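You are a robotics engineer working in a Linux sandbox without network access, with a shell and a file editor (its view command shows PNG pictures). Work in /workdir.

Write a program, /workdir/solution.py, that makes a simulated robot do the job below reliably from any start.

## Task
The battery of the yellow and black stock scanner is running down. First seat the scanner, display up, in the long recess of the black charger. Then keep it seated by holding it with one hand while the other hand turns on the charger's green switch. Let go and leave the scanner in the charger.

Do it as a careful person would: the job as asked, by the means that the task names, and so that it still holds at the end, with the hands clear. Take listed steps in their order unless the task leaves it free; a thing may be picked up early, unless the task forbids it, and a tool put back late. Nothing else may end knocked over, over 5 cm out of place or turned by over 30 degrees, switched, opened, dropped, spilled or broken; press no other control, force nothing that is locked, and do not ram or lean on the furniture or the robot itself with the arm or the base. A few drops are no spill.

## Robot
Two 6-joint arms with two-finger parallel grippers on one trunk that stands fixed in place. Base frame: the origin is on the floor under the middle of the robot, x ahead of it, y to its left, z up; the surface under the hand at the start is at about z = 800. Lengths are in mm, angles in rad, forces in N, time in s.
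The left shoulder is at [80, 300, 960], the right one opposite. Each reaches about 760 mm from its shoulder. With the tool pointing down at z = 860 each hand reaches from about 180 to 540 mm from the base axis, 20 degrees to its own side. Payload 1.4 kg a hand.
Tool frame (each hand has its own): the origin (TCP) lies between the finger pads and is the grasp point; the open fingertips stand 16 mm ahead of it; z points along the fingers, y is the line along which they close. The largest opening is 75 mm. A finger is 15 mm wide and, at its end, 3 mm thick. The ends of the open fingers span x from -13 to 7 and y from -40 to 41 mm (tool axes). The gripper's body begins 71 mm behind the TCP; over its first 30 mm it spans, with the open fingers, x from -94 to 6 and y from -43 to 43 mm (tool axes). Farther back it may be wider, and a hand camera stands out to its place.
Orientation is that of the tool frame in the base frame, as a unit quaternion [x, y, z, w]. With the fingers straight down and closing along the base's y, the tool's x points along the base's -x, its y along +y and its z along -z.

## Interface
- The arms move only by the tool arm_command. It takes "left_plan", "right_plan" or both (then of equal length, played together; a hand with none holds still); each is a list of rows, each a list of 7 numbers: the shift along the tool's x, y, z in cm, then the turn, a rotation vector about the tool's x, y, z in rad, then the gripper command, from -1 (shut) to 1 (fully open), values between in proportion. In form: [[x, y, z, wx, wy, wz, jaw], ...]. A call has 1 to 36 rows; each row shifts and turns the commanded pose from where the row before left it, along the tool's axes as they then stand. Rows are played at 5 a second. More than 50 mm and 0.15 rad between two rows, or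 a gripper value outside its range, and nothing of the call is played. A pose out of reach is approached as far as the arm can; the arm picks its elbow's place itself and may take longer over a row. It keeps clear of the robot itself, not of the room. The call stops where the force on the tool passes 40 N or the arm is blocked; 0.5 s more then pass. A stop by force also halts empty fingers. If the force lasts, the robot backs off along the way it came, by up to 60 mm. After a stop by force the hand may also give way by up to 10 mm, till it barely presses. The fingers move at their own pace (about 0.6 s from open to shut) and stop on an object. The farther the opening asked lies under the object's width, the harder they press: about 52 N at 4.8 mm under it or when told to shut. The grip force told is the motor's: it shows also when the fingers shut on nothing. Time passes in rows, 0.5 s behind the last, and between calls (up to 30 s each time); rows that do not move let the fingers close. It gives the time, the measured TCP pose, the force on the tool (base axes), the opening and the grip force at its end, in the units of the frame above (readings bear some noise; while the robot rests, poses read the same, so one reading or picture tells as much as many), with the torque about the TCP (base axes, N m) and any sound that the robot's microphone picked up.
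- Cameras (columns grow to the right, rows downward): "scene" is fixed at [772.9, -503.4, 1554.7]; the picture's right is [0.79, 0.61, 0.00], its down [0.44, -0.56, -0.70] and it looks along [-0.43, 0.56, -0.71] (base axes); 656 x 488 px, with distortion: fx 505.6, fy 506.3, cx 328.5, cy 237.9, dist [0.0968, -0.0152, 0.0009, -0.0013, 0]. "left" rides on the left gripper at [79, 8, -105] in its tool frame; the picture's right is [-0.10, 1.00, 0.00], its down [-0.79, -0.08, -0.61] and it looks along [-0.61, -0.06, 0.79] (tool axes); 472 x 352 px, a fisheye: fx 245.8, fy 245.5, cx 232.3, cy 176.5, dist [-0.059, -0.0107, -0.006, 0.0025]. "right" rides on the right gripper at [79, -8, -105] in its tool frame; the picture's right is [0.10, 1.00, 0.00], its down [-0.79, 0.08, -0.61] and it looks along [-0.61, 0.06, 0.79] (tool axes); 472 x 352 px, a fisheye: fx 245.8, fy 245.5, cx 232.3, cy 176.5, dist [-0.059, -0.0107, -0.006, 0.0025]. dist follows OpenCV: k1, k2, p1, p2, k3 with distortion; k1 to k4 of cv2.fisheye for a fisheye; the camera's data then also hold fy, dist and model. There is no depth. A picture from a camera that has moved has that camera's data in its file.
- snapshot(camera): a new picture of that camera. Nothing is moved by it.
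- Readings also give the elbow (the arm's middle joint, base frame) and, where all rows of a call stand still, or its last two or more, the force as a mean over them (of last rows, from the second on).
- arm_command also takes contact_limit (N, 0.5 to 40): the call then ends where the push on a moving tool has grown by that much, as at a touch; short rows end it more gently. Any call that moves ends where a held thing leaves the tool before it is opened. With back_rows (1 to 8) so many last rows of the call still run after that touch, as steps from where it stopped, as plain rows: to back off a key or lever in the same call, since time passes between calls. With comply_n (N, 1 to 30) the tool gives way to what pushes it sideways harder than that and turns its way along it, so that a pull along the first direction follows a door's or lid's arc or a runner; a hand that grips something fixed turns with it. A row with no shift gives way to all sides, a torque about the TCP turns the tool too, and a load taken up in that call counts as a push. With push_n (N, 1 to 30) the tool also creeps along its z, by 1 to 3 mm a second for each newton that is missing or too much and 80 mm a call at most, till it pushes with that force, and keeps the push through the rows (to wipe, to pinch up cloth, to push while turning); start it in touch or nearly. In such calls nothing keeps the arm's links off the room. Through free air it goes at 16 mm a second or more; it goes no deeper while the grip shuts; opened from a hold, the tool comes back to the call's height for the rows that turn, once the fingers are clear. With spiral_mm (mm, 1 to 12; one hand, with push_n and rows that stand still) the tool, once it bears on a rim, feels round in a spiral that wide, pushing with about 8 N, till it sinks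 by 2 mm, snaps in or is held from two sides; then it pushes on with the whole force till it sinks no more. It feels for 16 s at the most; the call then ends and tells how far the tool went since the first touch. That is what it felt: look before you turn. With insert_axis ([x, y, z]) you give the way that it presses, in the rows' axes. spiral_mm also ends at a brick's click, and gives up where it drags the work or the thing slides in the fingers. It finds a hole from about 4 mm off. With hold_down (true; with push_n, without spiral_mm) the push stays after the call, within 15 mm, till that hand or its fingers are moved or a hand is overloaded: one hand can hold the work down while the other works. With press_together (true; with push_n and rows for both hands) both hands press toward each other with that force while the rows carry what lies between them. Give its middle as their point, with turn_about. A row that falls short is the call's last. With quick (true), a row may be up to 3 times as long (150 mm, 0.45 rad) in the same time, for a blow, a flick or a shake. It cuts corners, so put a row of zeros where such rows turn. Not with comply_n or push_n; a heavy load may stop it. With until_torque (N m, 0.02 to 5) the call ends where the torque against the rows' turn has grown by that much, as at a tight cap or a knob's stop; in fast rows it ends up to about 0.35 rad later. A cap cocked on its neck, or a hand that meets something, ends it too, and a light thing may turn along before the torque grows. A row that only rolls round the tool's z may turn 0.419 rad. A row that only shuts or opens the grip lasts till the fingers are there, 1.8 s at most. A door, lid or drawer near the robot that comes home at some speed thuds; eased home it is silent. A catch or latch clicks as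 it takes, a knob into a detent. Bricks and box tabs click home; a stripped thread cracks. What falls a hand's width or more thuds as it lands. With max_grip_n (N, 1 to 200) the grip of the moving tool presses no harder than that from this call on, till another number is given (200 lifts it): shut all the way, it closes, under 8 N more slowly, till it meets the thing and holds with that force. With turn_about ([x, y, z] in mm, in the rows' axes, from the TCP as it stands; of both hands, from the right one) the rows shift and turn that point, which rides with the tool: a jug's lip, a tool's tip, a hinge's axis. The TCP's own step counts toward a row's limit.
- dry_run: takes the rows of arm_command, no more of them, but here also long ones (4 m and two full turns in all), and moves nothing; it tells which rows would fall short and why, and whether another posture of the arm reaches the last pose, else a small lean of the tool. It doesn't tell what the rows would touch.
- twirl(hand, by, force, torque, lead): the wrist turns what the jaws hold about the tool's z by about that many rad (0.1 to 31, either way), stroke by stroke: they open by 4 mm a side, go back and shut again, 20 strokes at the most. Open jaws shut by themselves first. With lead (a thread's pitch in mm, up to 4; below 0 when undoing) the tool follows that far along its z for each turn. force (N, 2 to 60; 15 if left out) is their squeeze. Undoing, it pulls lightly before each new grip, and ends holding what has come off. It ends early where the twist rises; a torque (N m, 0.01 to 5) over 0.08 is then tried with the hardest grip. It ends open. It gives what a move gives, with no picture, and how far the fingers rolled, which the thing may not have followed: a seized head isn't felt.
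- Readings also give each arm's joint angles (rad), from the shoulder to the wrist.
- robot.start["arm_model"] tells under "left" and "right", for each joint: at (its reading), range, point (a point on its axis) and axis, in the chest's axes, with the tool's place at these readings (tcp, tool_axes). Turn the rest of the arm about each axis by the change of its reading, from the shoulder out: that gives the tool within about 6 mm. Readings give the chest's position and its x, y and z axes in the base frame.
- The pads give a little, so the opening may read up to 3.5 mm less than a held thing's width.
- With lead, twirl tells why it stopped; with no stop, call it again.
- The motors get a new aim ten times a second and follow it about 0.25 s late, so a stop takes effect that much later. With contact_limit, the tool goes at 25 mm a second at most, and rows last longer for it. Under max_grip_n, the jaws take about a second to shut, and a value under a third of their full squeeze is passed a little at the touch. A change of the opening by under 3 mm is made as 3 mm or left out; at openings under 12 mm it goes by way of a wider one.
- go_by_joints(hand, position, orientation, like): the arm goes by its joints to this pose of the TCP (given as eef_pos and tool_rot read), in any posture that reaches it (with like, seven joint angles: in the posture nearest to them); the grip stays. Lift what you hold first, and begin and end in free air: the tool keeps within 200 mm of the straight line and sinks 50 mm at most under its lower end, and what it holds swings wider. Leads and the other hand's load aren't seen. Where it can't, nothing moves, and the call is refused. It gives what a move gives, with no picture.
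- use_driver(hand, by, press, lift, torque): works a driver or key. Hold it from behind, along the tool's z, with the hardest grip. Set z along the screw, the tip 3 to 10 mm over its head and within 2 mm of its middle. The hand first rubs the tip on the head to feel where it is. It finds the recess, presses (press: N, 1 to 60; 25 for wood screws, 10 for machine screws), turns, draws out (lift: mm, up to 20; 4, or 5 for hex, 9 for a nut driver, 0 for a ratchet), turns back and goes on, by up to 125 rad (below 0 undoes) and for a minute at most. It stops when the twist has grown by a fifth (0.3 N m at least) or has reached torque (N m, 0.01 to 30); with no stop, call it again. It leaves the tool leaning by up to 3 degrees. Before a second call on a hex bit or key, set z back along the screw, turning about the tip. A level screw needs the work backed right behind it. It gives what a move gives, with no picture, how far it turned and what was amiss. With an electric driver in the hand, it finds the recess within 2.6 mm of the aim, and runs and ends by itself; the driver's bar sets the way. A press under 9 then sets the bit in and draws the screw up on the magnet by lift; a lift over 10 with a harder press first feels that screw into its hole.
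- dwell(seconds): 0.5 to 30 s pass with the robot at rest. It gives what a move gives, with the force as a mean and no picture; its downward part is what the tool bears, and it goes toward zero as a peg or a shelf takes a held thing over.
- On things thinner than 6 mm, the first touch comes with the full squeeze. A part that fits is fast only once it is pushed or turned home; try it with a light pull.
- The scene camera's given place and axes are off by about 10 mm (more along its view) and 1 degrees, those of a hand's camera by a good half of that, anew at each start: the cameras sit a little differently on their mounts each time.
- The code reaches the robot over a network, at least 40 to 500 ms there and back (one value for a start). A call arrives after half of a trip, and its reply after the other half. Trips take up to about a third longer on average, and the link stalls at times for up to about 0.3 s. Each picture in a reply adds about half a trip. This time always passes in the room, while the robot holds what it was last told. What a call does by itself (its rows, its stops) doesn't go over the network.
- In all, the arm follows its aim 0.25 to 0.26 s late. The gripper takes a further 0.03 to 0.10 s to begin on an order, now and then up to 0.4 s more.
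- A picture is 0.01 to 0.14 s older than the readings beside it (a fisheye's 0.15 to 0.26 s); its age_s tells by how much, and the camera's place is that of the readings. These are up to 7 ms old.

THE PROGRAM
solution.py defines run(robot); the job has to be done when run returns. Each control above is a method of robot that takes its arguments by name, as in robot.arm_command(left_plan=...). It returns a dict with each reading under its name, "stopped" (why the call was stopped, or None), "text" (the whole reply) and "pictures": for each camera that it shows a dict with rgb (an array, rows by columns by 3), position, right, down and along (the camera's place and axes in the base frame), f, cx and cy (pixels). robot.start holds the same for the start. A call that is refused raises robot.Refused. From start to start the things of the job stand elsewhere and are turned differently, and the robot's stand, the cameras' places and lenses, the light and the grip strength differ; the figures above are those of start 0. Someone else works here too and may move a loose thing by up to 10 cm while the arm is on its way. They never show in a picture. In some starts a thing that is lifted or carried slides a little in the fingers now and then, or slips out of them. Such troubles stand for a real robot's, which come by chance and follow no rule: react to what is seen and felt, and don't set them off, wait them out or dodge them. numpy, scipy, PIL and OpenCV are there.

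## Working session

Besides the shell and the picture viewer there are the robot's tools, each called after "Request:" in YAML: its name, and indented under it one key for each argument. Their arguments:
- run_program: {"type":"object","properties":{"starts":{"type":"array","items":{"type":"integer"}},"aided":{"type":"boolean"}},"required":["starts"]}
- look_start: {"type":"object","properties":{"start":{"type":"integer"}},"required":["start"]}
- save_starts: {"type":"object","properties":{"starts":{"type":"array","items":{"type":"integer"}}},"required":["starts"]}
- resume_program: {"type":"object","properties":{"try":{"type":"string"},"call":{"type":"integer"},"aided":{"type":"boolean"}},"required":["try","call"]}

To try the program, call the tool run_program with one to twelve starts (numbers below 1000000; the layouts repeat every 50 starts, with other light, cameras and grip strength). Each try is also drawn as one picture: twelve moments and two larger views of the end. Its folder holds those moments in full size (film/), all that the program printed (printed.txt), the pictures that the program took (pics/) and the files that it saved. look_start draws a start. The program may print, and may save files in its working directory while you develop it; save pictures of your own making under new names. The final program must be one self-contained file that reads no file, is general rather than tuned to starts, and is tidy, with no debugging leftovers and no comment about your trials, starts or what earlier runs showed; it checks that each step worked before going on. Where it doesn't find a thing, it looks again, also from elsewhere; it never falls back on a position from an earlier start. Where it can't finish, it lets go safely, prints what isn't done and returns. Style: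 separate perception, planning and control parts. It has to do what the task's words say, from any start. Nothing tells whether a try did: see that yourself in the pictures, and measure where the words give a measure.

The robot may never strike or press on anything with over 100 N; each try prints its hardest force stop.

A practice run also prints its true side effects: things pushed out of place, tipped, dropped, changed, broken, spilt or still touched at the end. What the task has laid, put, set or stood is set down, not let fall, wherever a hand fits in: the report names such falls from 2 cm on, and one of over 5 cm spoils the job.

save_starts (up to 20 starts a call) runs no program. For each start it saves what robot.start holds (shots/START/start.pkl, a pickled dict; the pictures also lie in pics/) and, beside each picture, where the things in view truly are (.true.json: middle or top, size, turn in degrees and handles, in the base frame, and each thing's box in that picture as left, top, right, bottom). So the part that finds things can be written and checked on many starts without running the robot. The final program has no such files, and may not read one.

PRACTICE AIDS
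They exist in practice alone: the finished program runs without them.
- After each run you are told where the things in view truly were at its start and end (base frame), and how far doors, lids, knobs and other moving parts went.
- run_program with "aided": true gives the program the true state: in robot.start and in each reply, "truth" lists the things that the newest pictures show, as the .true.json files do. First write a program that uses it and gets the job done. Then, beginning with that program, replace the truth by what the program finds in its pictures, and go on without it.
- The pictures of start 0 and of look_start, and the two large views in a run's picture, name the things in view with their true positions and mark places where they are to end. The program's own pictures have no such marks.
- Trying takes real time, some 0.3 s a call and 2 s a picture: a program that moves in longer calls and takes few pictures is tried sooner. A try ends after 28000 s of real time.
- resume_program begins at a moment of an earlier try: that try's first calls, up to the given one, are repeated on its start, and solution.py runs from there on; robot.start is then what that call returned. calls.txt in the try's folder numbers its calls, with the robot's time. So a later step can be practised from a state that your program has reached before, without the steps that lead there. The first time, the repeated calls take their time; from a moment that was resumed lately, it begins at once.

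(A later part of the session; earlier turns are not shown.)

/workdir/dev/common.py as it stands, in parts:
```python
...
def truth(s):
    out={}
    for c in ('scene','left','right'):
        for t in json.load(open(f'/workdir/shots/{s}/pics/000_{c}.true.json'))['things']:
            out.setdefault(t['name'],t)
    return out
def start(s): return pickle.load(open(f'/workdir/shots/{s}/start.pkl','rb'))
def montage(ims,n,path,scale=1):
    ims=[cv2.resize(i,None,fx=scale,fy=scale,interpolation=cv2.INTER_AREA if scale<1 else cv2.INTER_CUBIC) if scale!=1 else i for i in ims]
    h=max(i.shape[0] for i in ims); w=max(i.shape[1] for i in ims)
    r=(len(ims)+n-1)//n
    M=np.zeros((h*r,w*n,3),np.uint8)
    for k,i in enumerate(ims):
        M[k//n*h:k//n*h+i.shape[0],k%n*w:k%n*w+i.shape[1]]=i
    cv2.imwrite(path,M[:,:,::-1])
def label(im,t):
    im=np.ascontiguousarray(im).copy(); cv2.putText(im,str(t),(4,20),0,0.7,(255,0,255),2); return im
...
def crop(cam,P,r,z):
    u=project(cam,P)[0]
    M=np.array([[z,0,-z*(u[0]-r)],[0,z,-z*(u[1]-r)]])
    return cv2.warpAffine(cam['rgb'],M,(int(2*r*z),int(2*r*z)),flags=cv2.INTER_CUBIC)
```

```bash
cd /workdir/dev; cat > track0.py <<'E'
"""dev tracker with shape parameters, for measuring the things"""
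import itertools, numpy as np, cv2
from scipy.spatial import ConvexHull
from scipy.spatial.transform import Rotation as Rot
from scipy.ndimage import map_coordinates
def pose(R,p):
    T=np.eye(4);T[:3,:3]=R;T[:3,3]=p;return T
def place(x,y,z,yaw): return pose(Rot.from_euler('z',yaw,degrees=True).as_matrix(),[x,y,z])
def apply(T,P): return np.asarray(P,float)@T[:3,:3].T+T[:3,3]
def nudge(T,v): return pose(Rot.from_rotvec(v[3:]).as_matrix()@T[:3,:3],T[:3,3]+v[:3])
def gap(T,T0): return np.r_[T[:3,3]-T0[:3,3],Rot.from_matrix(T[:3,:3]@T0[:3,:3].T).as_rotvec()]
def unit(v): return v/np.maximum(np.linalg.norm(v,axis=-1,keepdims=True),1e-9)
OCT=unit(np.array([v for v in itertools.product(range(4),repeat=3) if sum(v)==3],float))
def box(x,y,z,r=0):
    lo,hi=np.array([x,y,z],float).T
    out=[]
    for s in itertools.product((-1,1),repeat=3):
        s=np.array(s);c=np.where(s>0,hi-r,lo+r)
        out.append(c+r*OCT*s if r else c[None])
    return np.vstack(out)
def disc(x,y,z,r):
    a=np.arange(16)*np.pi/8
    return np.array([[x+r*np.cos(t),y+r*np.sin(t),h] for h in z for t in a])
class Part:
    def __init__(s,V,ch=None,solid=True,facing=None,name=''):
        s.V=V;s.ch=ch;s.facing=facing;s.solid=solid;s.name=name;s._pl=None
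    @property
    def planes(s):
        if s._pl is None: s._pl=np.unique(ConvexHull(s.V).equations.round(4),axis=0)
        return s._pl
class Thing:
    def __init__(s,build,T,sig,T0=None): s.build=build;s.T=T;s.T0=T.copy() if T0 is None else T0;s.sig=np.array(sig,float)
class View:
    def __init__(s,pic,sig):
        s.pic=pic;s.T=pose(Rot.from_matrix(np.array([pic['right'],pic['down'],pic['along']]).T).as_matrix(),pic['position']);s.T0=s.T.copy();s.sig=np.array(sig,float)
        im=cv2.GaussianBlur(pic['rgb'].astype(np.float32),(0,0),0.7);r,g,b=cv2.split(im)
        s.ch={'dark':-(r+g+b)/3,'yellow':(r+g)/2-b,'red':r-(g+b)/2,'green':g-(r+b)/2}
        s.ch['light']=-s.ch['dark'];s.ch['wall']=s.ch['dark']*3
        s.valid=np.ones(r.shape,np.uint8)
        if pic['model']=='fisheye':
            yy,xx=np.mgrid[:r.shape[0],:r.shape[1]];s.valid=(np.hypot(xx-pic['cx'],yy-pic['cy'])<228).astype(np.uint8)
        s.extra=[]
    def project(s,P):
        q=(P-s.T[:3,3])@s.T[:3,:3];c=s.pic;d=c['dist']
        if c['model']=='fisheye':
            r=np.maximum(np.hypot(q[:,0],q[:,1]),1e-9);th=np.minimum(np.arctan2(r,q[:,2]),1.4)
            k=th*(1+d[0]*th**2+d[1]*th**4+d[2]*th**6+d[3]*th**8)/r;x=q[:,0]*k;y=q[:,1]*k
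        else:
            a=q[:,0]/q[:,2];b=q[:,1]/q[:,2];r2=a*a+b*b;k=1+d[0]*r2+d[1]*r2**2+d[4]*r2**3
            x=a*k+2*d[2]*a*b+d[3]*(r2+2*a*a);y=b*k+d[2]*(r2+2*b*b)+2*d[3]*a*b
        return np.stack([c['f']*x+c['cx'],c['fy']*y+c['cy']],1)
def hidden(P,eye,pl):
    d=eye-P;L=np.linalg.norm(d,axis=1,keepdims=True);d=d/L
    a=P@pl[:,:3].T+pl[:,3]+0.3;b=d@pl[:,:3].T
    t=-a/np.where(np.abs(b)<1e-9,1e-9,b)
    lo=np.where(b<0,t,0).max(1).clip(0);hi=np.minimum(np.where(b>=0,t,1e9).min(1),L[:,0])
    return hi>lo
def contour(view,part,T,px=4):
    eye=apply(np.linalg.inv(T),view.T[:3,3]);V=part.V;c=V.mean(0)
    if part.facing is not None and unit(eye-c)@part.facing<0.15: return None
    d=unit(V-eye);w=unit(d.mean(0));u=unit(np.cross(w,[0.3,0.5,0.8]));v=np.cross(w,u)
    if (d@w).min()<0.05: return None
    i=cv2.convexHull((np.stack([d@u,d@v],1)/(d@w)[:,None]*1000).astype(np.float32),returnPoints=False)[:,0]
    j=np.roll(i,-1);arc=np.linalg.norm(d[j]-d[i],axis=1)*view.pic['f'];cum=np.r_[0,np.cumsum(arc)]
    s=np.arange(px/2,cum[-1],px);k=np.searchsorted(cum,s)-1;f=((s-cum[k])/arc[k])[:,None]
    a,b=i[k],j[k];P=V[a]*(1-f)+V[b]*f;t=unit(V[b]-V[a]);n=unit(np.cross(t,P-eye));n*=np.sign((n*(P-c)).sum(1))[:,None]
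    return P,t,n,a,b,f
def samples(view,things,parts):
    out=[]
    for ti,th in enumerate(things):
        for pi,part in enumerate(parts[ti]):
            if part.ch is None: continue
            c=contour(view,part,th.T)
            if c is None or not len(c[0]): continue
            P,t,n,a,b,f=c;X=apply(th.T,P);u=view.project(X);h,w=view.valid.shape
            ok=(u[:,0]>3)&(u[:,1]>3)&(u[:,0]<w-4)&(u[:,1]<h-4);ok[ok]=view.valid[u[ok,1].astype(int),u[ok,0].astype(int)]>0
            for T2,ps in [(t2.T,p2) for t2,p2 in zip(things,parts)]+view.extra:
                I=np.linalg.inv(T2);Q=apply(I,X);e=apply(I,view.T[:3,3])
                for o in ps:
                    if o.solid and o is not part and ok.any(): ok[ok]=~hidden(Q[ok],e,o.planes)
            if not ok.any(): continue
            X=X[ok];u=u[ok];t=t[ok]@th.T[:3,:3].T;n=n[ok]@th.T[:3,:3].T
            tt=unit(view.project(X+0.1*t)-u);nn=tt[:,::-1]*[1,-1];g=((view.project(X+0.1*n)-u)*nn).sum(1)/0.1;nn*=np.sign(g)[:,None]
            out.append(dict(ti=ti,pi=pi,ch=part.ch,X=X,u=u,n=n,nn=nn,tt=tt,g=np.abs(g),a=a[ok],b=b[ok],f=f[ok]))
    return out
def search(view,s,L):
    o=np.arange(-L-1,L+1.01,0.5);U=s['u'][:,None]+o[None,:,None]*s['nn'][:,None]
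    pr=sum(map_coordinates(view.ch[s['ch']],(U+k*s['tt'][:,None]).transpose(2,0,1)[::-1],order=1,mode='nearest') for k in(-1,0,1))/3
    d=pr[:,:-2]-pr[:,2:];o=o[1:-1]
    pk=(d[:,1:-1]>=d[:,:-2])&(d[:,1:-1]>d[:,2:]);sc=np.where(pk,np.sqrt(d[:,1:-1].clip(0))*np.exp(-0.5*(o[1:-1]/L)**2),0)
    k=sc.argmax(1)+1;r=np.arange(len(k));A,B,C=d[r,k-1],d[r,k],d[r,k+1]
    off=o[k]+0.25*((A-C)/np.minimum(A-2*B+C,-1e-6)).clip(-1,1)
    return off,np.where(sc.max(1)>0,((B-3)/10).clip(0,1),0)
def coarse(view,things,parts,rng=7,roll=4):
    S=samples(view,things,parts)
    if not S: return
    G={k:(cv2.Sobel(cv2.GaussianBlur(view.ch[k],(0,0),1.5),-1,1,0)/8,cv2.Sobel(cv2.GaussianBlur(view.ch[k],(0,0),1.5),-1,0,1)/8) for k in {s['ch'] for s in S}}
    X=np.vstack([s['X'] for s in S]);u=view.project(X);T=view.T.copy();w=unit(X.mean(0)-T[:3,3]);a=unit(np.cross(w,[0.3,0.5,0.8]));b=np.cross(w,a);J=[]
    for ax in(a,b,w):
        view.T=nudge(T,np.r_[0,0,0,ax*0.01]);J.append((view.project(X)-u)*100)
    st=2/view.pic['f'];g=np.arange(-np.radians(rng),np.radians(rng),st);H=np.array(list(itertools.product(g,g,np.radians(np.arange(-roll,roll+.1,2)))))
    sc=0;k=0;J=np.array(J)
    for s in S:
        m=len(s['X']);U=(s['u']+np.einsum('hk,knd->hnd',H,J[:,k:k+m])).round().astype(int);k+=m;gx,gy=G[s['ch']]
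        x=U[...,0].clip(0,gx.shape[1]-1);y=U[...,1].clip(0,gx.shape[0]-1)
        sc=sc+np.tanh(-(gx[y,x]*s['nn'][:,0]+gy[y,x]*s['nn'][:,1])/10).clip(0).sum(1)
    h=H[sc.argmax()];view.T=nudge(T,np.r_[0,0,0,h[0]*a+h[1]*b+h[2]*w])
def fit(groups,par,free=(),psig=3,sched=(10,7,5,4,3,3,2,2),verbose=False):
    """groups: list of (views, things); par dict of shape parameters"""
    p0=dict(par)
    for L in sched:
        cache={}
        def B(b,k=None):
            if (b,k) not in cache: cache[b,k]=b(par if k is None else {**par,k:par[k]+0.05})
            return cache[b,k]
        nf=len(free);HS=np.eye(nf)/psig**2;gS=np.array([(p0[k]-par[k])/psig**2 for k in free]);back=[];stats=[]
        for views,things in groups:
            ents=list(things)+list(views);n=6*len(ents);H=np.zeros((n+nf,n+nf));g=np.zeros(n+nf);parts=[B(t.build) for t in things]
            for i,e in enumerate(ents):
                H[6*i:6*i+6,6*i:6*i+6]+=np.diag(e.sig**-2.);g[6*i:6*i+6]-=gap(e.T,e.T0)/e.sig**2
            for vi,v in enumerate(views):
                v.S=samples(v,things,parts)
                for s in v.S:
                    off,w=search(v,s,L);s['off']=off;s['w']=w;w=w/(1+(off/(0.25*L))**2)**2*2;th=things[s['ti']]
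                    J=np.zeros((len(off),n+nf));k=6*s['ti'];J[:,k:k+6]=np.c_[s['n'],np.cross(s['X']-th.T[:3,3],s['n'])]
                    k=6*(len(things)+vi);J[:,k:k+6]=-np.c_[s['n'],np.cross(s['X']-v.T[:3,3],s['n'])]
                    for j,key in enumerate(free):
                        dV=(B(th.build,key)[s['pi']].V-parts[s['ti']][s['pi']].V)/0.05
                        if dV.any(): J[:,n+j]=(((dV[s['a']]*(1-s['f'])+dV[s['b']]*s['f'])@th.T[:3,:3].T)*s['n']).sum(1)
                    J*=s['g'][:,None];H+=J.T@(J*w[:,None]);g+=J.T@(w*off);stats.append(off[s['w']>0.5])
            A=np.linalg.inv(H[:n,:n]);HS=HS+H[n:,n:]-H[n:,:n]@A@H[:n,n:];gS=gS+g[n:]-H[n:,:n]@A@g[:n];back.append((ents,A,H[:n,n:],g[:n]))
        dp=np.linalg.solve(HS,gS) if nf else np.zeros(0)
        for ents,A,C,g in back:
            d=A@(g-C@dp)
            for i,e in enumerate(ents): e.T=nudge(e.T,d[6*i:6*i+6])
        for k,x in zip(free,dp): par[k]+=x
        if verbose: print(L,np.median(np.abs(np.concatenate(stats))).round(3))
    return np.sqrt(np.diag(np.linalg.inv(HS))) if nf else None
def draw(v,z=3,pad=12,size=None):
    U=np.vstack([s['u'] for s in v.S]);lo=U.min(0)-pad;hi=U.max(0)+pad
    if size: z=size/(hi-lo).max()
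    im=cv2.warpAffine(v.pic['rgb'],np.array([[z,0,-z*lo[0]],[0,z,-z*lo[1]]]),tuple(((hi-lo)*z).astype(int)),flags=cv2.INTER_CUBIC)
    for s in v.S:
        for u,o,w in zip(s['u'],s['off'],s['w']):
            cv2.circle(im,tuple(((u-lo)*z).round().astype(int)),1,(0,255,255) if w>0.3 and abs(o)<1 else (255,0,255),-1)
    return im
PAR=dict(hx0=10,hx1=82.5,hw=30,hz=36,hr=7,gx0=-82.5,gw=17,gz0=0,gz1=30,gr=5,bx=-15,br=8,bz=41,dx0=40,dx1=68,dw=27,dz=38,rr=12,rz=33,
 cx0=-115,cx1=115,cy0=-67,cy1=67,cz0=0,cz=25,cr=6,rim=35,ox=93,oy=39,ix=87,iy=33,lx=4,ly=5,ll=30,lr=2.5,lpx=-53,lpy=-55)
def scanner(p):
    return [Part(box((p['hx0'],p['hx1']),(-p['hw'],p['hw']),(0,p['hz']),p['hr']),'yellow'),
      Part(box((p['gx0'],p['hx0']+6),(-p['gw'],p['gw']),(p['gz0'],p['gz1']),p['gr']),'dark'),
      Part(disc(p['bx'],0,(p['rz'],p['bz']),p['br']),'red'),
      Part(box((p['dx0'],p['dx1']),(-p['dw'],p['dw']),(p['hz']-.5,p['dz'])),'dark'),
      Part(disc(p['bx'],0,(p['gz1'],p['rz']),p['rr']),'light')]
def lever(p,ang=-28):
    return apply(pose(Rot.from_euler('y',ang,degrees=True).as_matrix(),[p['lpx'],p['lpy'],25]),box((-p['lx'],p['lx']),(-p['ly'],p['ly']),(0,p['ll']),p['lr']))
def charger(p):
    z=(p['cz'],p['rim']);ox,oy,ix,iy=p['ox'],p['oy'],p['ix'],p['iy']
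    P=[Part(box((p['cx0'],p['cx1']),(p['cy0'],p['cy1']),(p['cz0'],p['cz']),p['cr']),'dark'),Part(lever(p),'green')]
    for s in(-1,1):
        P+=[Part(box((-ox,ox),sorted((s*iy,s*oy)),z)),Part(box(sorted((s*ix,s*ox)),(-oy,oy),z))]
        for x,y,o in((ox,oy,1),(ix,iy,-1)):
            P+=[Part(box((-x,x),(s*y,s*y),z),'wall',False,np.array([0,s*o,0])),Part(box((s*x,s*x),(-y,y),z),'wall',False,np.array([s*o,0,0]))]
    return P
def handblock(opening):
    P=[Part(box((-94,8),(-50,50),(-170,-60)))]
    for s in(-1,1):
        a=opening/2
        P.append(Part(np.array([[x,s*(a+y),z] for x,y,z in[(11,-4,20),(11,7,20),(-15,-4,20),(-15,7,20),(11,27,-45),(11,27,-66),(11,-4,-66),(-70,-4,-60),(-70,27,-60)]])))
    return P
E
cat > cal1.py <<'E'
from common import *
from track0 import *
D=np.radians
G=[]
for s in [1,3,4,5,7,8,9,10,11,12,13,14,17,18,19,21,29,30,31,32,39,40,41,43,46,48]:
    S=start(s);T=truth(s);a=T['stock scanner'];b=T['scanner cradle']
    th=[Thing(scanner,place(*a['centre'][:2],800,a['yaw']+90),[.3,.3,.01,1e-5,1e-5,D(.3)]),Thing(charger,place(*b['top'][:2],800,0),[.01]*3+[1e-5]*3)]
    v=View(S['pictures']['scene'],[10]*3+[D(1)]*3);coarse(v,th,[t.build(PAR) for t in th],3,2);G.append(([v],th))
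L=pickle.load(open('../runs/005_start9/log.pkl','rb'))
th=[Thing(scanner,place(380,108,800,-86),[.3,.3,.01,1e-5,1e-5,D(.3)]),Thing(charger,place(638,0,800,0),[.01]*3+[1e-5]*3)]
vs=[];last=dict(L[0])
for i,r in enumerate(L):
    last.update(r)
    for c,p in r.get('pictures',{}).items():
        if i in(6,8,10,12,14,16,18,20,22,26,27,32,35,38,42) :
            v=View(p,[10]*3+[D(3)]*3);v.i=(i,c);v.extra=[(v.T,[])];v.tool=pose(Rot.from_quat(last[c+'_tool_rot']).as_matrix(),last[c+'_eef_pos']);v.op=last[c+'_opening']
            v.extra=[(v.tool,handblock(v.op))];coarse(v,th,[t.build(PAR) for t in th],12 if i==22 else 7,4);vs.append(v)
def upd():
    for v in vs: v.extra=[(v.T@np.linalg.inv(v.T0)@v.tool,handblock(v.op))]
upd();G.append((vs,th))
fit(G,PAR,sched=(10,7,5),verbose=True);upd()
free=[k for k in PAR if k not in('ix','iy','cz')]
sd=fit(G,PAR,free,sched=(7,5,4,4,3,3,2,2,2),verbose=True)
print({k:(round(float(PAR[k]),1),round(float(x),2)) for k,x in zip(free,sd)})
pickle.dump(PAR,open('par.pkl','wb'))
for v in vs:
    E=v.T@np.linalg.inv(v.T0)@v.tool; g=gap(E,v.tool);print(v.i,'tcp err',g[:3].round(1),np.degrees(g[3:]).round(1))
g=np.array([gap(v[0].T,v[0].T0) for v,_ in G[:-1]]);print(g[:,:3].mean(0),g[:,:3].std(0),np.degrees(g[:,3:].std(0)))
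montage([label(draw(v,size=480),v.i) for v in vs[:10]]+[draw(G[k][0][0],size=480) for k in (2,6)],4,'../view/a.png')
E
time python3 cal1.py
```

```text
10 1.176
7 0.629
5 0.53
7 0.54
5 0.185
4 0.142
4 0.133
3 0.127
3 0.123
2 0.118
2 0.117
2 0.116
{'hx0': (7.9, 0.16), 'hx1': (81.8, 0.16), 'hw': (29.6, 0.08), 'hz': (36.3, 0.16), 'hr': (9.0, 0.19), 'gx0': (-82.2, 0.2), 'gw': (17.3, 0.07), 'gz0': (-0.7, 0.27), 'gz1': (31.3, 0.23), 'gr': (9.0, 0.32), 'bx': (-14.6, 0.14), 'br': (8.6, 0.08), 'bz': (40.1, 0.2), 'dx0': (37.7, 0.15), 'dx1': (67.2, 0.15), 'dw': (27.7, 0.07), 'dz': (37.7, 0.15), 'rr': (12.3, 0.09), 'rz': (36.1, 0.24), 'cx0': (-112.3, 0.09), 'cx1': (116.2, 0.12), 'cy0': (-69.2, 0.15), 'cy1': (69.5, 0.12), 'cz0': (-0.4, 0.12), 'cr': (5.6, 0.22), 'rim': (36.1, 0.04), 'ox': (93.1, 0.11), 'oy': (39.0, 0.06), 'lx': (4.5, 0.17), 'ly': (7.6, 0.12), 'll': (30.6, 0.24), 'lr': (5.6, 0.25), 'lpx': (-53.2, 0.12), 'lpy': (-54.8, 0.14)}
(6, 'left') tcp err [ 3.4  7.7 -5.1] [ 1.8  3.2 -1.3]
(8, 'left') tcp err [ 3.2  8.9 -5.7] [ 1.6  3.8 -1.4]
(10, 'left') tcp err [  0.3   2.6 -10.7] [ 1.6  3.1 -1.5]
(12, 'left') tcp err [ 3.7  7.5 -5.5] [ 1.5  3.2 -1.7]
(14, 'left') tcp err [ 2.5 11.  -8.9] [ 3.   4.4 -1.8]
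(16, 'left') tcp err [ 1.7  9.6 -7.8] [ 2.3  3.9 -2.1]
(18, 'left') tcp err [ -8.7   5.4 -18.7] [ 5.   6.5 -1.5]
(20, 'left') tcp err [ -7.5 -24.4  -4.9] [-1.   4.3 -5.6]
(22, 'left') tcp err [2.9 3.2 5.6] [ 2.3 -1.4 -0.4]
(26, 'right') tcp err [ -3.9 -19.1  -4. ] [-3.4  2.9 -0. ]
(27, 'left') tcp err [  8.5  10.7 -18.8] [ 4.3  4.  -1.7]
(32, 'right') tcp err [  5.  -13.4   9.1] [-2.7  0.7  0.1]
(35, 'right') tcp err [  1.5 -15.3  -5.8] [-3.1  2.5 -0. ]
(38, 'right') tcp err [  1.7 -15.3  -6.1] [-3.1  2.5  0.1]
(42, 'left') tcp err [  8.9  11.4 -18.9] [ 4.2  3.9 -1.6]
[ 0.40078476 -0.22538257 -2.98942617] [5.41661115 8.2938789  5.82139581] [0.62168198 0.64845936 0.47198506]
real	0m10.635s
user	0m12.740s
sys	0m0.947s
```

View /workdir/view/a.png

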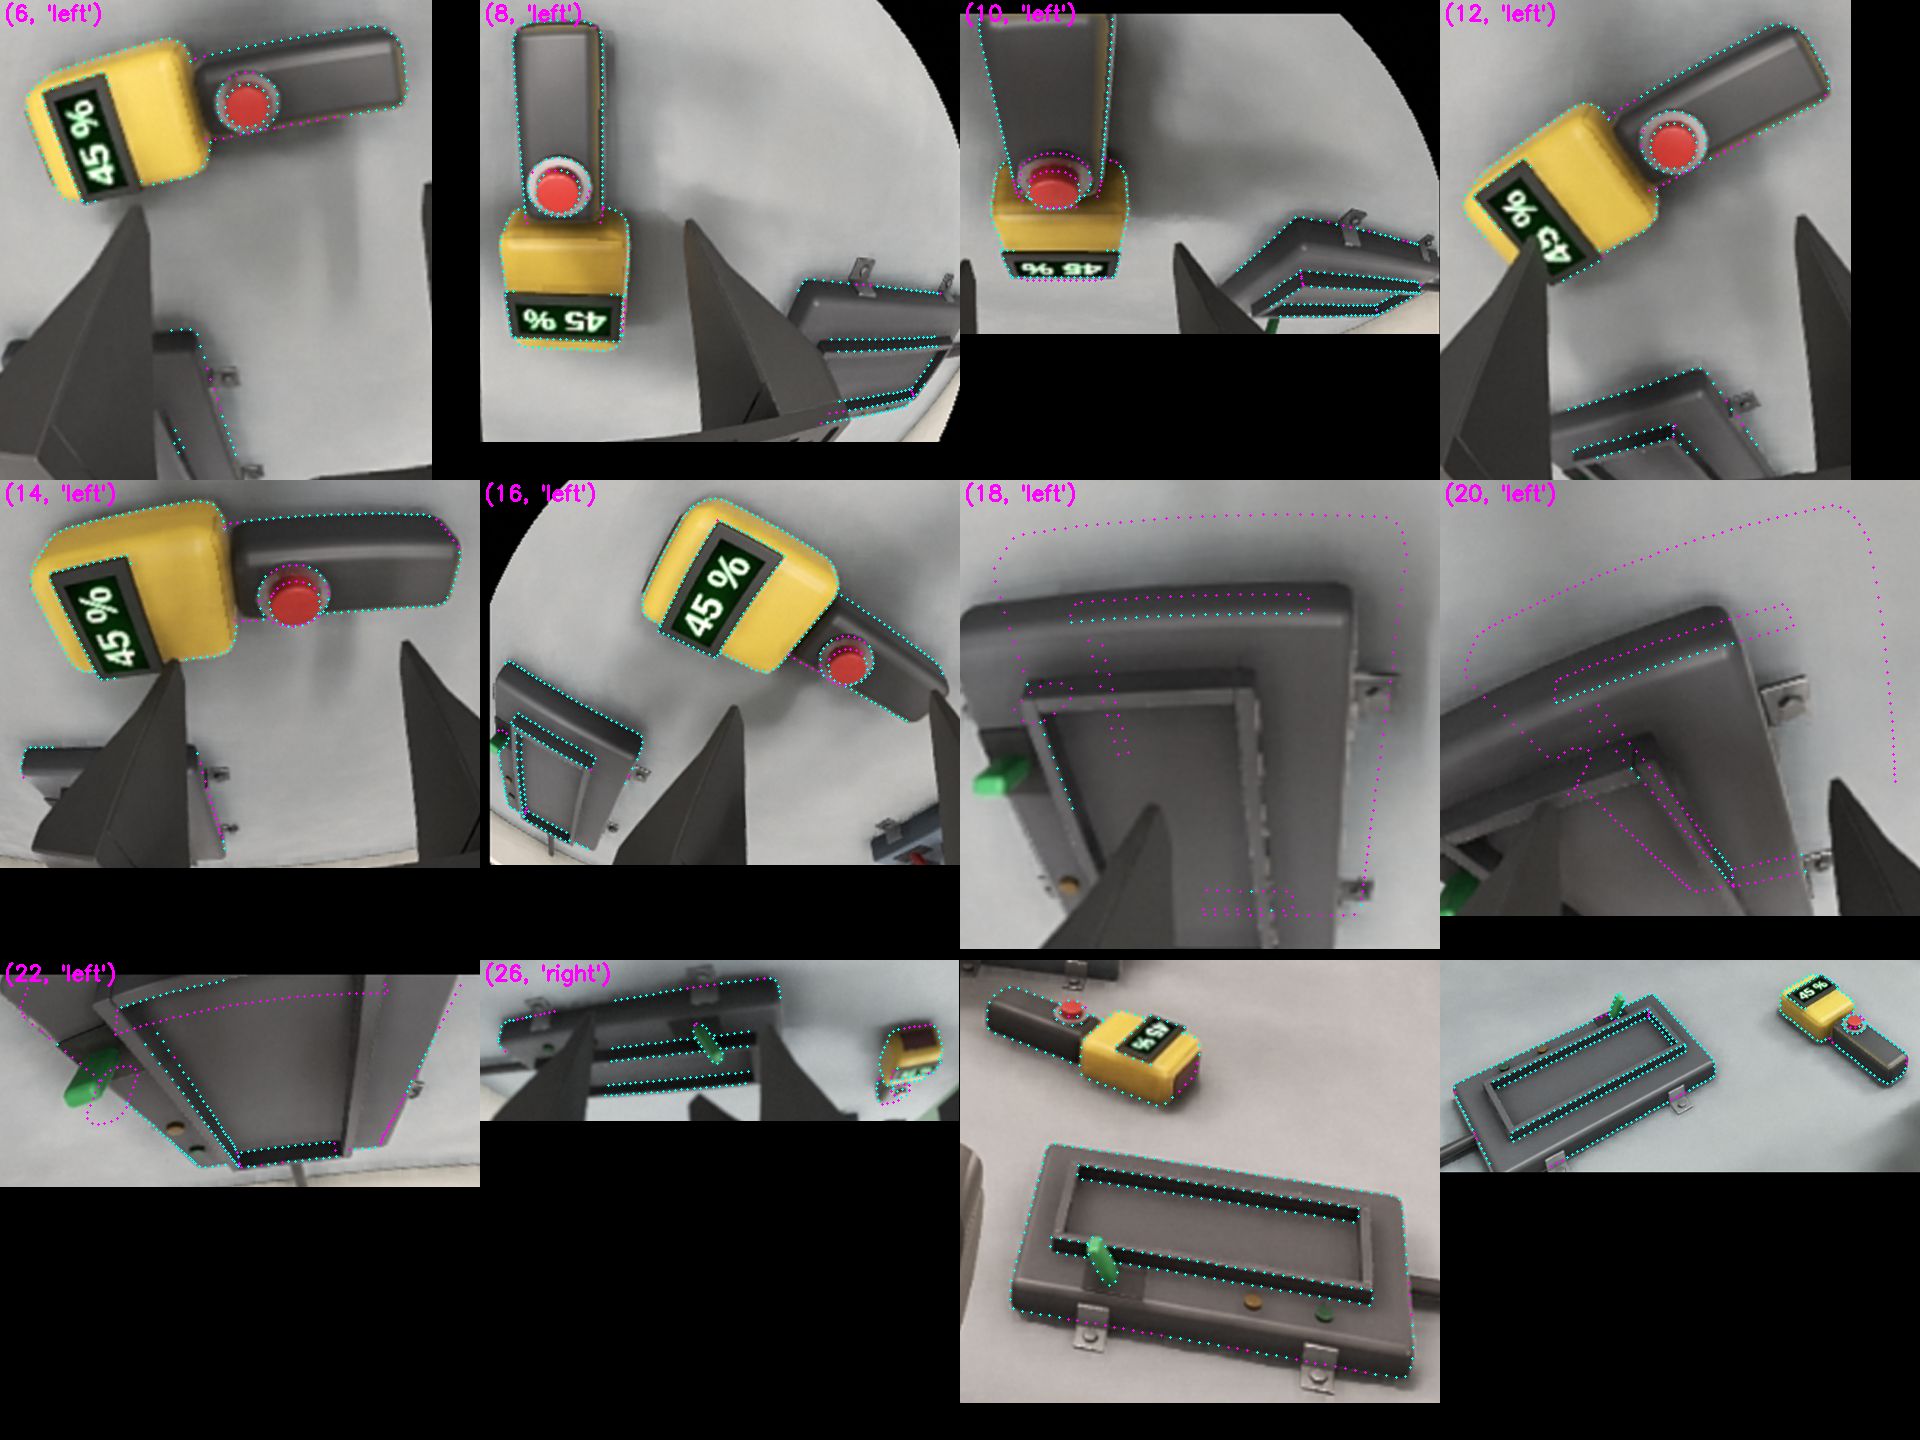

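```bash
cd /workdir/dev; cat > cal2.py <<'E'
from common import *
from track0 import *
D=np.radians
PAR=pickle.load(open('par.pkl','rb'))
L=pickle.load(open('../runs/005_start9/log.pkl','rb'))
th=[Thing(scanner,place(380,108,800,-86),[.01]*3+[1e-5]*3),Thing(charger,place(638,0,800,0),[.01]*3+[1e-5]*3)]
last=dict(L[0]);rng=np.random.default_rng(0);ims=[]
for i,r in enumerate(L):
    last.update(r)
    for c,p in r.get('pictures',{}).items():
        if i in(18,20,22,27) :
            v=View(p,[20]*3+[D(6)]*3);v.tool=pose(Rot.from_quat(last[c+'_tool_rot']).as_matrix(),last[c+'_eef_pos']);v.op=last[c+'_opening'];best=(-1,)
            for k in range(25):
                v.T=nudge(v.T0,np.r_[rng.normal(0,14,3),D([4,4,-1.5])]);v.extra=[(v.T@np.linalg.inv(v.T0)@v.tool,handblock(v.op))]
                coarse(v,th,[t.build(PAR) for t in th],12,4);v.extra=[(v.T@np.linalg.inv(v.T0)@v.tool,handblock(v.op))];fit([([v],th)],PAR,sched=(10,10,7,7,5,4,3,2))
                sc=sum(((abs(s['off'])<1)*s['w']).sum() for s in v.S)
                if sc>best[0]: best=(sc,v.T,v.S)
            sc,v.T,v.S=best
            E=v.T@np.linalg.inv(v.T0)@v.tool; g=gap(E,v.tool);print(i,sc,'tcp err',g[:3].round(1),np.degrees(g[3:]).round(1),v.T0[:3,3],p['age_s'],last['left_eef_pos']);ims.append(draw(v,size=480))
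ims+=[cv2.resize(crop(start(s)['pictures']['scene'],np.array(truth(s)['thickness gauge lifting knob']['centre'])+[10,-20,0],100,2.4),(480,480)) for s in (4,17,14,30,33,13,45,29)]
montage(ims,4,'../view/a.png')
E
time python3 cal2.py
```

```text
18 186.11339 tcp err [-20.3  21.6 -36.4] [ 5.3  8.6 -2.1] [ 419.    37.1 1020.6] 0.165 [533.5, 40.3, 958.0]
20 212.68864 tcp err [-10.1  19.6 -35.9] [ 4.6  7.5 -1.4] [445.1  48.4 944.8] 0.178 [561.8, 22.1, 890.2]
22 188.21825 tcp err [20.8  4.3  6.6] [ 1.9  0.8 -1.7] [450.7   4.6 906.1] 0.158 [580.9, -4.4, 903.2]
27 265.63345 tcp err [  9.3  11.2 -19.3] [ 4.2  3.9 -1.7] [447.7   3.9 903.4] 0.181 [578.2, -5.4, 899.9]
real	0m25.303s
user	0m23.637s
sys	0m1.883s
```

View /workdir/view/a.png

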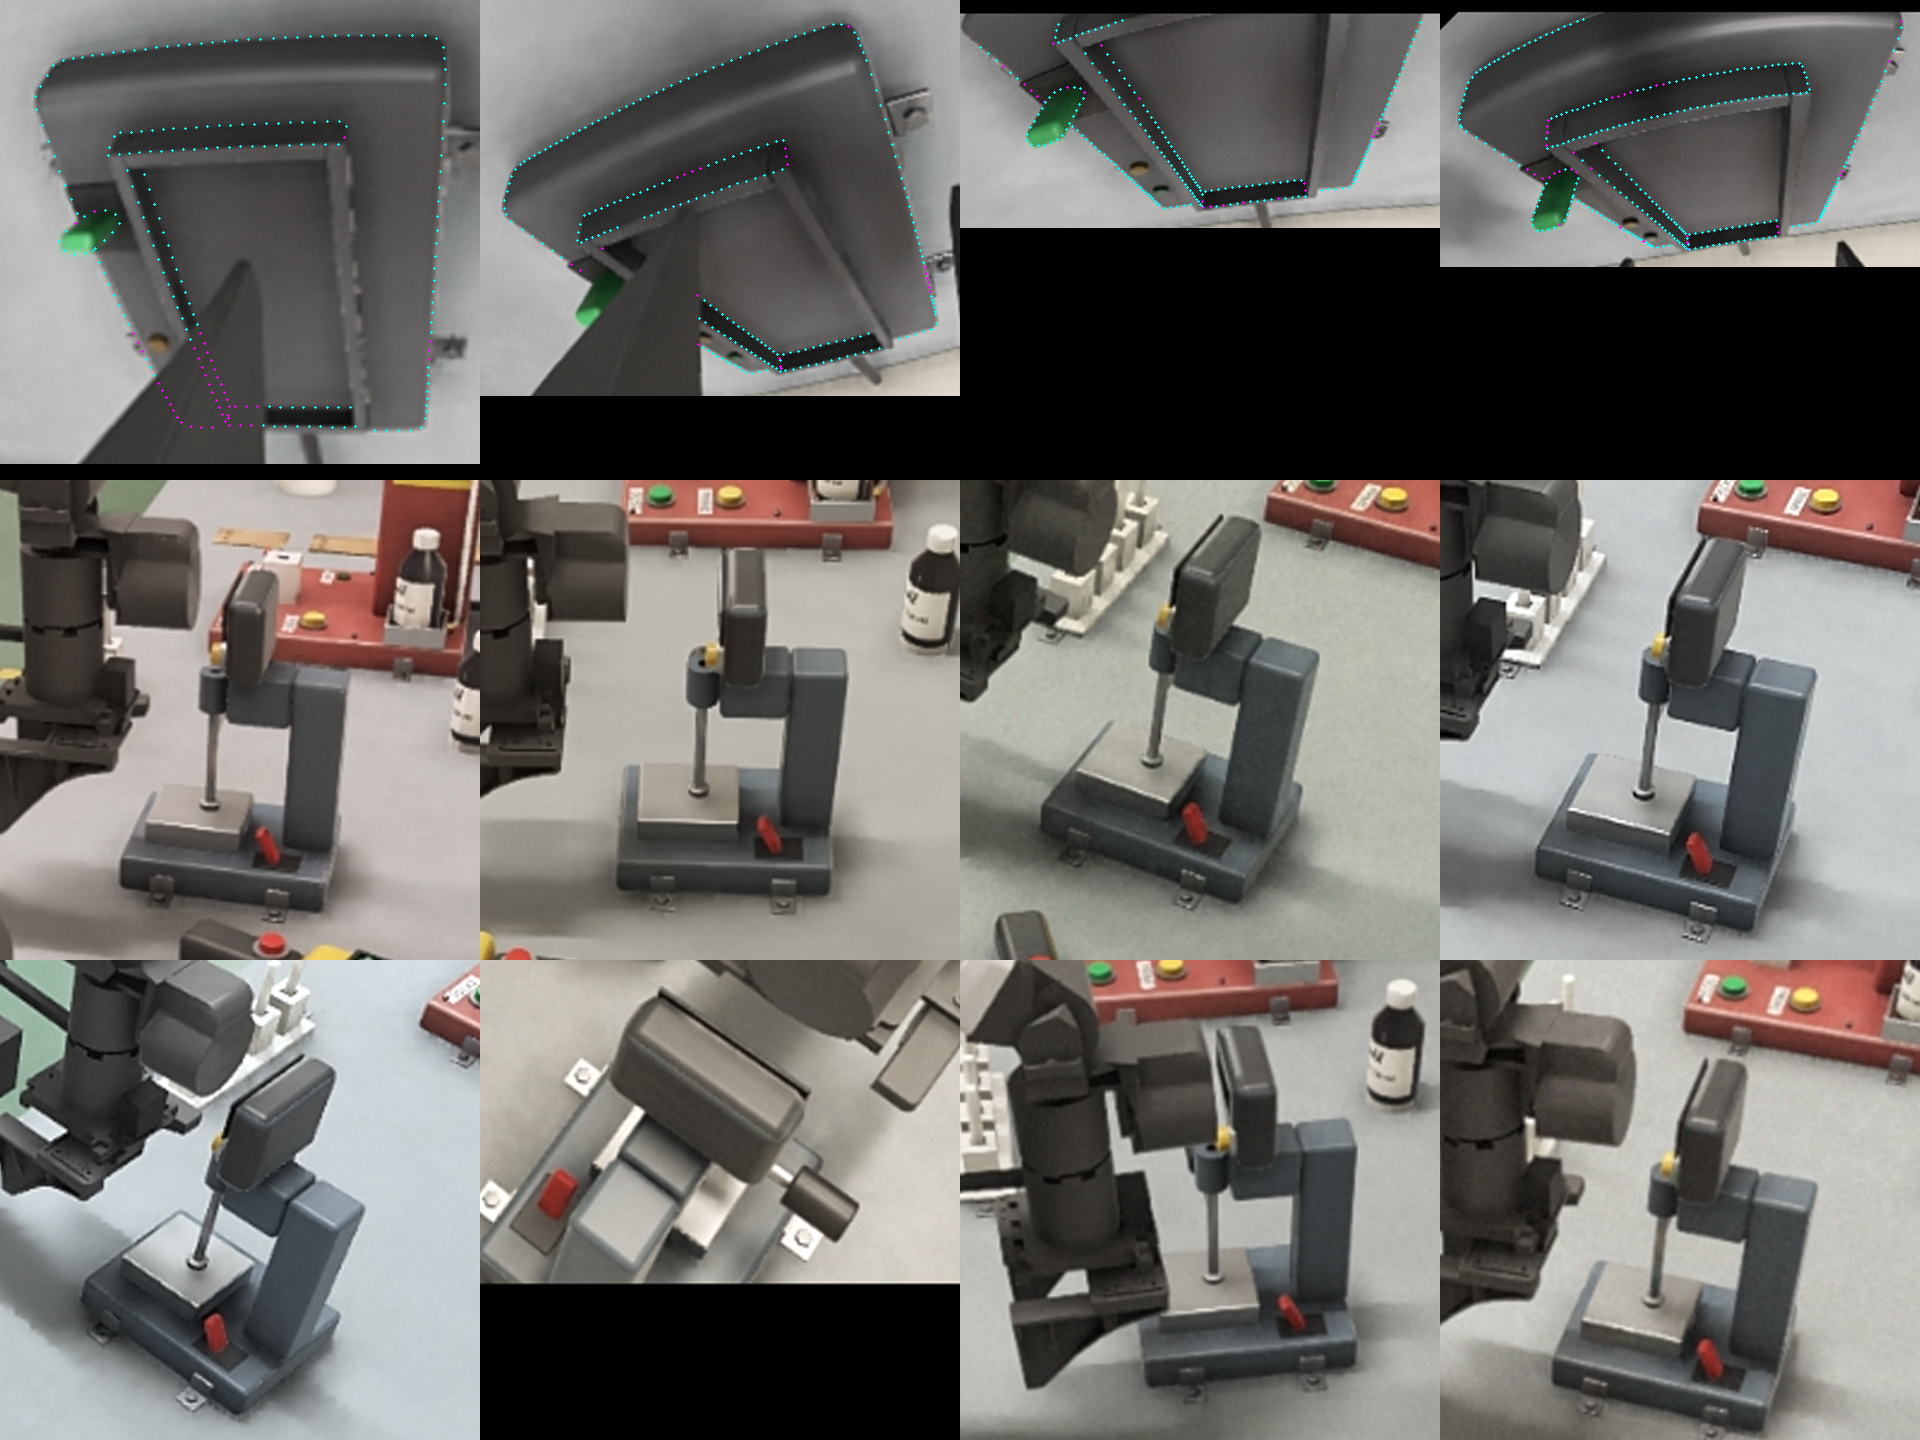

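```bash
cd /workdir; grep -A1 -E "CALL (15|17|19|21) " runs/005_start9/printed.txt | cut -c1-200; cd dev; python3 -c "
from common import *
L=pickle.load(open('../runs/005_start9/log.pkl','rb'))
print(L[17]['text'][:1200]); print([ (k,v) for k,v in L[19].items() if 'short' in k]);
for i in (17,19,21): print(L[i+1]['pictures']['left']['position'], L[i+1]['pictures']['left']['along'])
"
```

```text
CALL 15 arm_command stopped None pics [] t 17.9 real 2.1
    left err [-1.3 -0.7  4.5] [-0.2 -1.  -0.4] F [1.0, -1.7, -0.3] q [0.51, 0.438, 0.0, 1.653, 1.002, 1.749, 1.37]
--
CALL 17 arm_command stopped None pics [] t 19.9 real 2.4
    left err [-26.5  10.3 -22. ] [-6.5 -3.6 19.3] F [-4.0, 3.0, -1.4] q [0.504, 1.063, 0.0, 0.312, 1.374, 1.737, 0.653]
--
CALL 19 arm_command stopped None pics [] t 21.4 real 1.7
    left err [-38.2  22.1 -39.8] [5.1 9.7 0. ] F [12.5, -7.7, -0.3] q [0.548, 1.086, 0.0, 0.569, 1.018, 1.798, 0.3]
--
CALL 21 arm_command stopped None pics [] t 22.8 real 1.7
    left err [ 5.9 -4.4 13.2] [-0.8 -1.5 -0.4] F [8.5, -6.6, 0.5] q [0.625, 0.827, 0.0, 1.166, 0.346, 2.035, 0.426]
t: 19.9
left_eef_pos: [533.5, 40.3, 958.0]
left_tool_rot: [-0.089, 0.973, -0.039, 0.208]
left_ft_force: [-4.0, 3.0, -1.4]
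left_ft_torque: [-0.45, -0.87, 0.04]
left_opening: 75.1
left_grasp_force: 0.0
left_joint angles: [0.504, 1.063, 0.0, 0.312, 1.374, 1.737, 0.653]
left_elbow: [279.0, 178.9, 1088.9]
left hand out of reach, approached as far as the arm can: row 7 (row 7: joint 4 at its end (1 is at the shoulder); short by 20.0 mm and 0.087 rad)
right_eef_pos: [398.6, -303.1, 885.2]
right_tool_rot: [0.0, 1.0, -0.004, 0.003]
right_ft_force: [-0.3, 1.1, -1.0]
right_ft_torque: [-0.01, 0.01, 0.01]
right_opening: 75.1
right_grasp_force: 0.0
right_joint angles: [-0.005, 0.466, 0.0, 1.627, 1.042, 1.578, -0.003]
right_elbow: [199.0, -301.2, 1195.9]
left joints allow a turn about the tool's z of: [0.0, -1.396]
chest position: [-0.1, -0.1, 960.0]
chest axes: [[1.0, 0.0, 0.0], [0.0, 1.0, 0.0], [0.0, 0.0, 1.0]]
[]
[ 419.    37.1 1020.6] [ 0.8823  0.0257 -0.47  ]
[445.1  48.4 944.8] [ 0.8994 -0.2023 -0.3876]
[450.7   4.6 906.1] [ 0.9977 -0.0664 -0.0146]
```

```bash
cd /workdir/dev; cat > cal3.py <<'E'
from common import *
from track0 import *
D=np.radians
PAR=pickle.load(open('par.pkl','rb'))
PAR.update(ax0=-60,ax1=98,ay0=-55,ay1=55,az=30,kx0=58,kx1=95,ky0=-18,ky1=18,kz=180,ex0=8,ex1=36,ey0=-45,ey1=45,ez0=175,ez1=240,nx0=-45,nx1=30,ny0=-35,ny1=35,nz=48,mz0=145,mz1=180,my=14)
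def gauge(p):
    lv=apply(pose(Rot.from_euler('y',-28,degrees=True).as_matrix(),[60,-40,30]),box((-4.5,4.5),(-7.5,7.5),(0,30),4))
    return [Part(box((p['ax0'],p['ax1']),(p['ay0'],p['ay1']),(0,p['az']),5),'dark'),Part(box((p['kx0'],p['kx1']),(p['ky0'],p['ky1']),(25,p['kz']),4),'dark'),
      Part(box((p['ex0'],p['ex1']),(p['ey0'],p['ey1']),(p['ez0'],p['ez1']),6),'dark'),Part(lv,'red'),Part(box((p['nx0'],p['nx1']),(p['ny0'],p['ny1']),(p['az'],p['nz'])),'light'),
      Part(box((5,p['kx0']),(-p['my'],p['my']),(p['mz0'],p['mz1']),3),'dark')]
G=[]
for s in [0,4,14,15,17,18,24,26,28,29,30,33,46,48]:
    S=start(s);T=truth(s);a=T['stock scanner'];b=T['scanner cradle'];k=T['thickness gauge lifting knob']['centre']
    th=[Thing(scanner,place(*a['centre'][:2],800,a['yaw']+90),[.3,.3,.01,1e-5,1e-5,D(.3)]),Thing(charger,place(*b['top'][:2],800,0),[.01]*3+[1e-5]*3)]
    v=View(S['pictures']['scene'],[10]*3+[D(1)]*3);coarse(v,th,[t.build(PAR) for t in th],3,2);fit([([v],th)],PAR);v.T0=v.T.copy();v.sig=np.array([3]*3+[D(.2)]*3)
    th.append(Thing(gauge,place(k[0],k[1]-40,800,0),[.01]*3+[1e-5]*3));G.append(([v],th))
L=pickle.load(open('../runs/005_start9/log.pkl','rb'))
th=[Thing(scanner,place(380,108,800,-86),[.3,.3,.01,1e-5,1e-5,D(.3)]),Thing(charger,place(638,0,800,0),[.01]*3+[1e-5]*3)]
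vs=[];last=dict(L[0])
for i,r in enumerate(L):
    last.update(r)
    for c,p in r.get('pictures',{}).items():
        if i in(2,4,6,12,14) :
            v=View(p,[5]*3+[D(1)]*3);v.tool=pose(Rot.from_quat(last[c+'_tool_rot']).as_matrix(),last[c+'_eef_pos']);v.op=last[c+'_opening'];v.TR=v.T.copy()
            v.T=nudge(v.tool,np.r_[3,7,-5,D([1.7,3.3,-1.4])])@np.linalg.inv(v.tool)@v.T;v.T0=v.T.copy()
            v.extra=[(v.T@np.linalg.inv(v.TR)@v.tool,handblock(v.op))];coarse(v,th,[t.build(PAR) for t in th],2,2);vs.append(v)
fit([(vs,th)],PAR);th.append(Thing(gauge,place(445,380,800,0),[.01]*3+[1e-5]*3));G.append((vs,th))
free=list(PAR)[-24:]
sd=fit(G,PAR,free,psig=8,sched=(10,10,7,7,5,4,4,3,3,2,2,2))
print({k:(round(float(PAR[k]),1),round(float(x),2)) for k,x in zip(free,sd)})
ims=[]
for v in [G[k][0][0] for k in (1,2,4,11)]+[vs[k] for k in (0,1,2,4)]:
    v.S=[s for s in v.S if s['ti']==2];ims.append(draw(v,size=480))
montage(ims,4,'../view/a.png')
E
time python3 cal3.py
```

```text
{'ax0': (-59.4, 0.18), 'ax1': (99.2, 0.22), 'ay0': (-60.6, 0.18), 'ay1': (58.9, 0.46), 'az': (31.5, 0.35), 'kx0': (60.3, 0.16), 'kx1': (99.1, 0.15), 'ky0': (-17.0, 0.34), 'ky1': (18.3, 0.39), 'kz': (168.7, 0.31), 'ex0': (8.4, 0.2), 'ex1': (39.1, 0.21), 'ey0': (-39.2, 0.59), 'ey1': (38.0, 0.61), 'ez0': (172.5, 0.48), 'ez1': (234.1, 0.38), 'nx0': (-45.8, 0.34), 'nx1': (25.0, 0.36), 'ny0': (-15.0, 0.49), 'ny1': (36.9, 1.03), 'nz': (45.8, 0.8), 'mz0': (132.8, 0.36), 'mz1': (166.7, 0.45), 'my': (21.0, 0.51)}
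real	0m12.810s
user	0m12.631s
sys	0m0.356s
```

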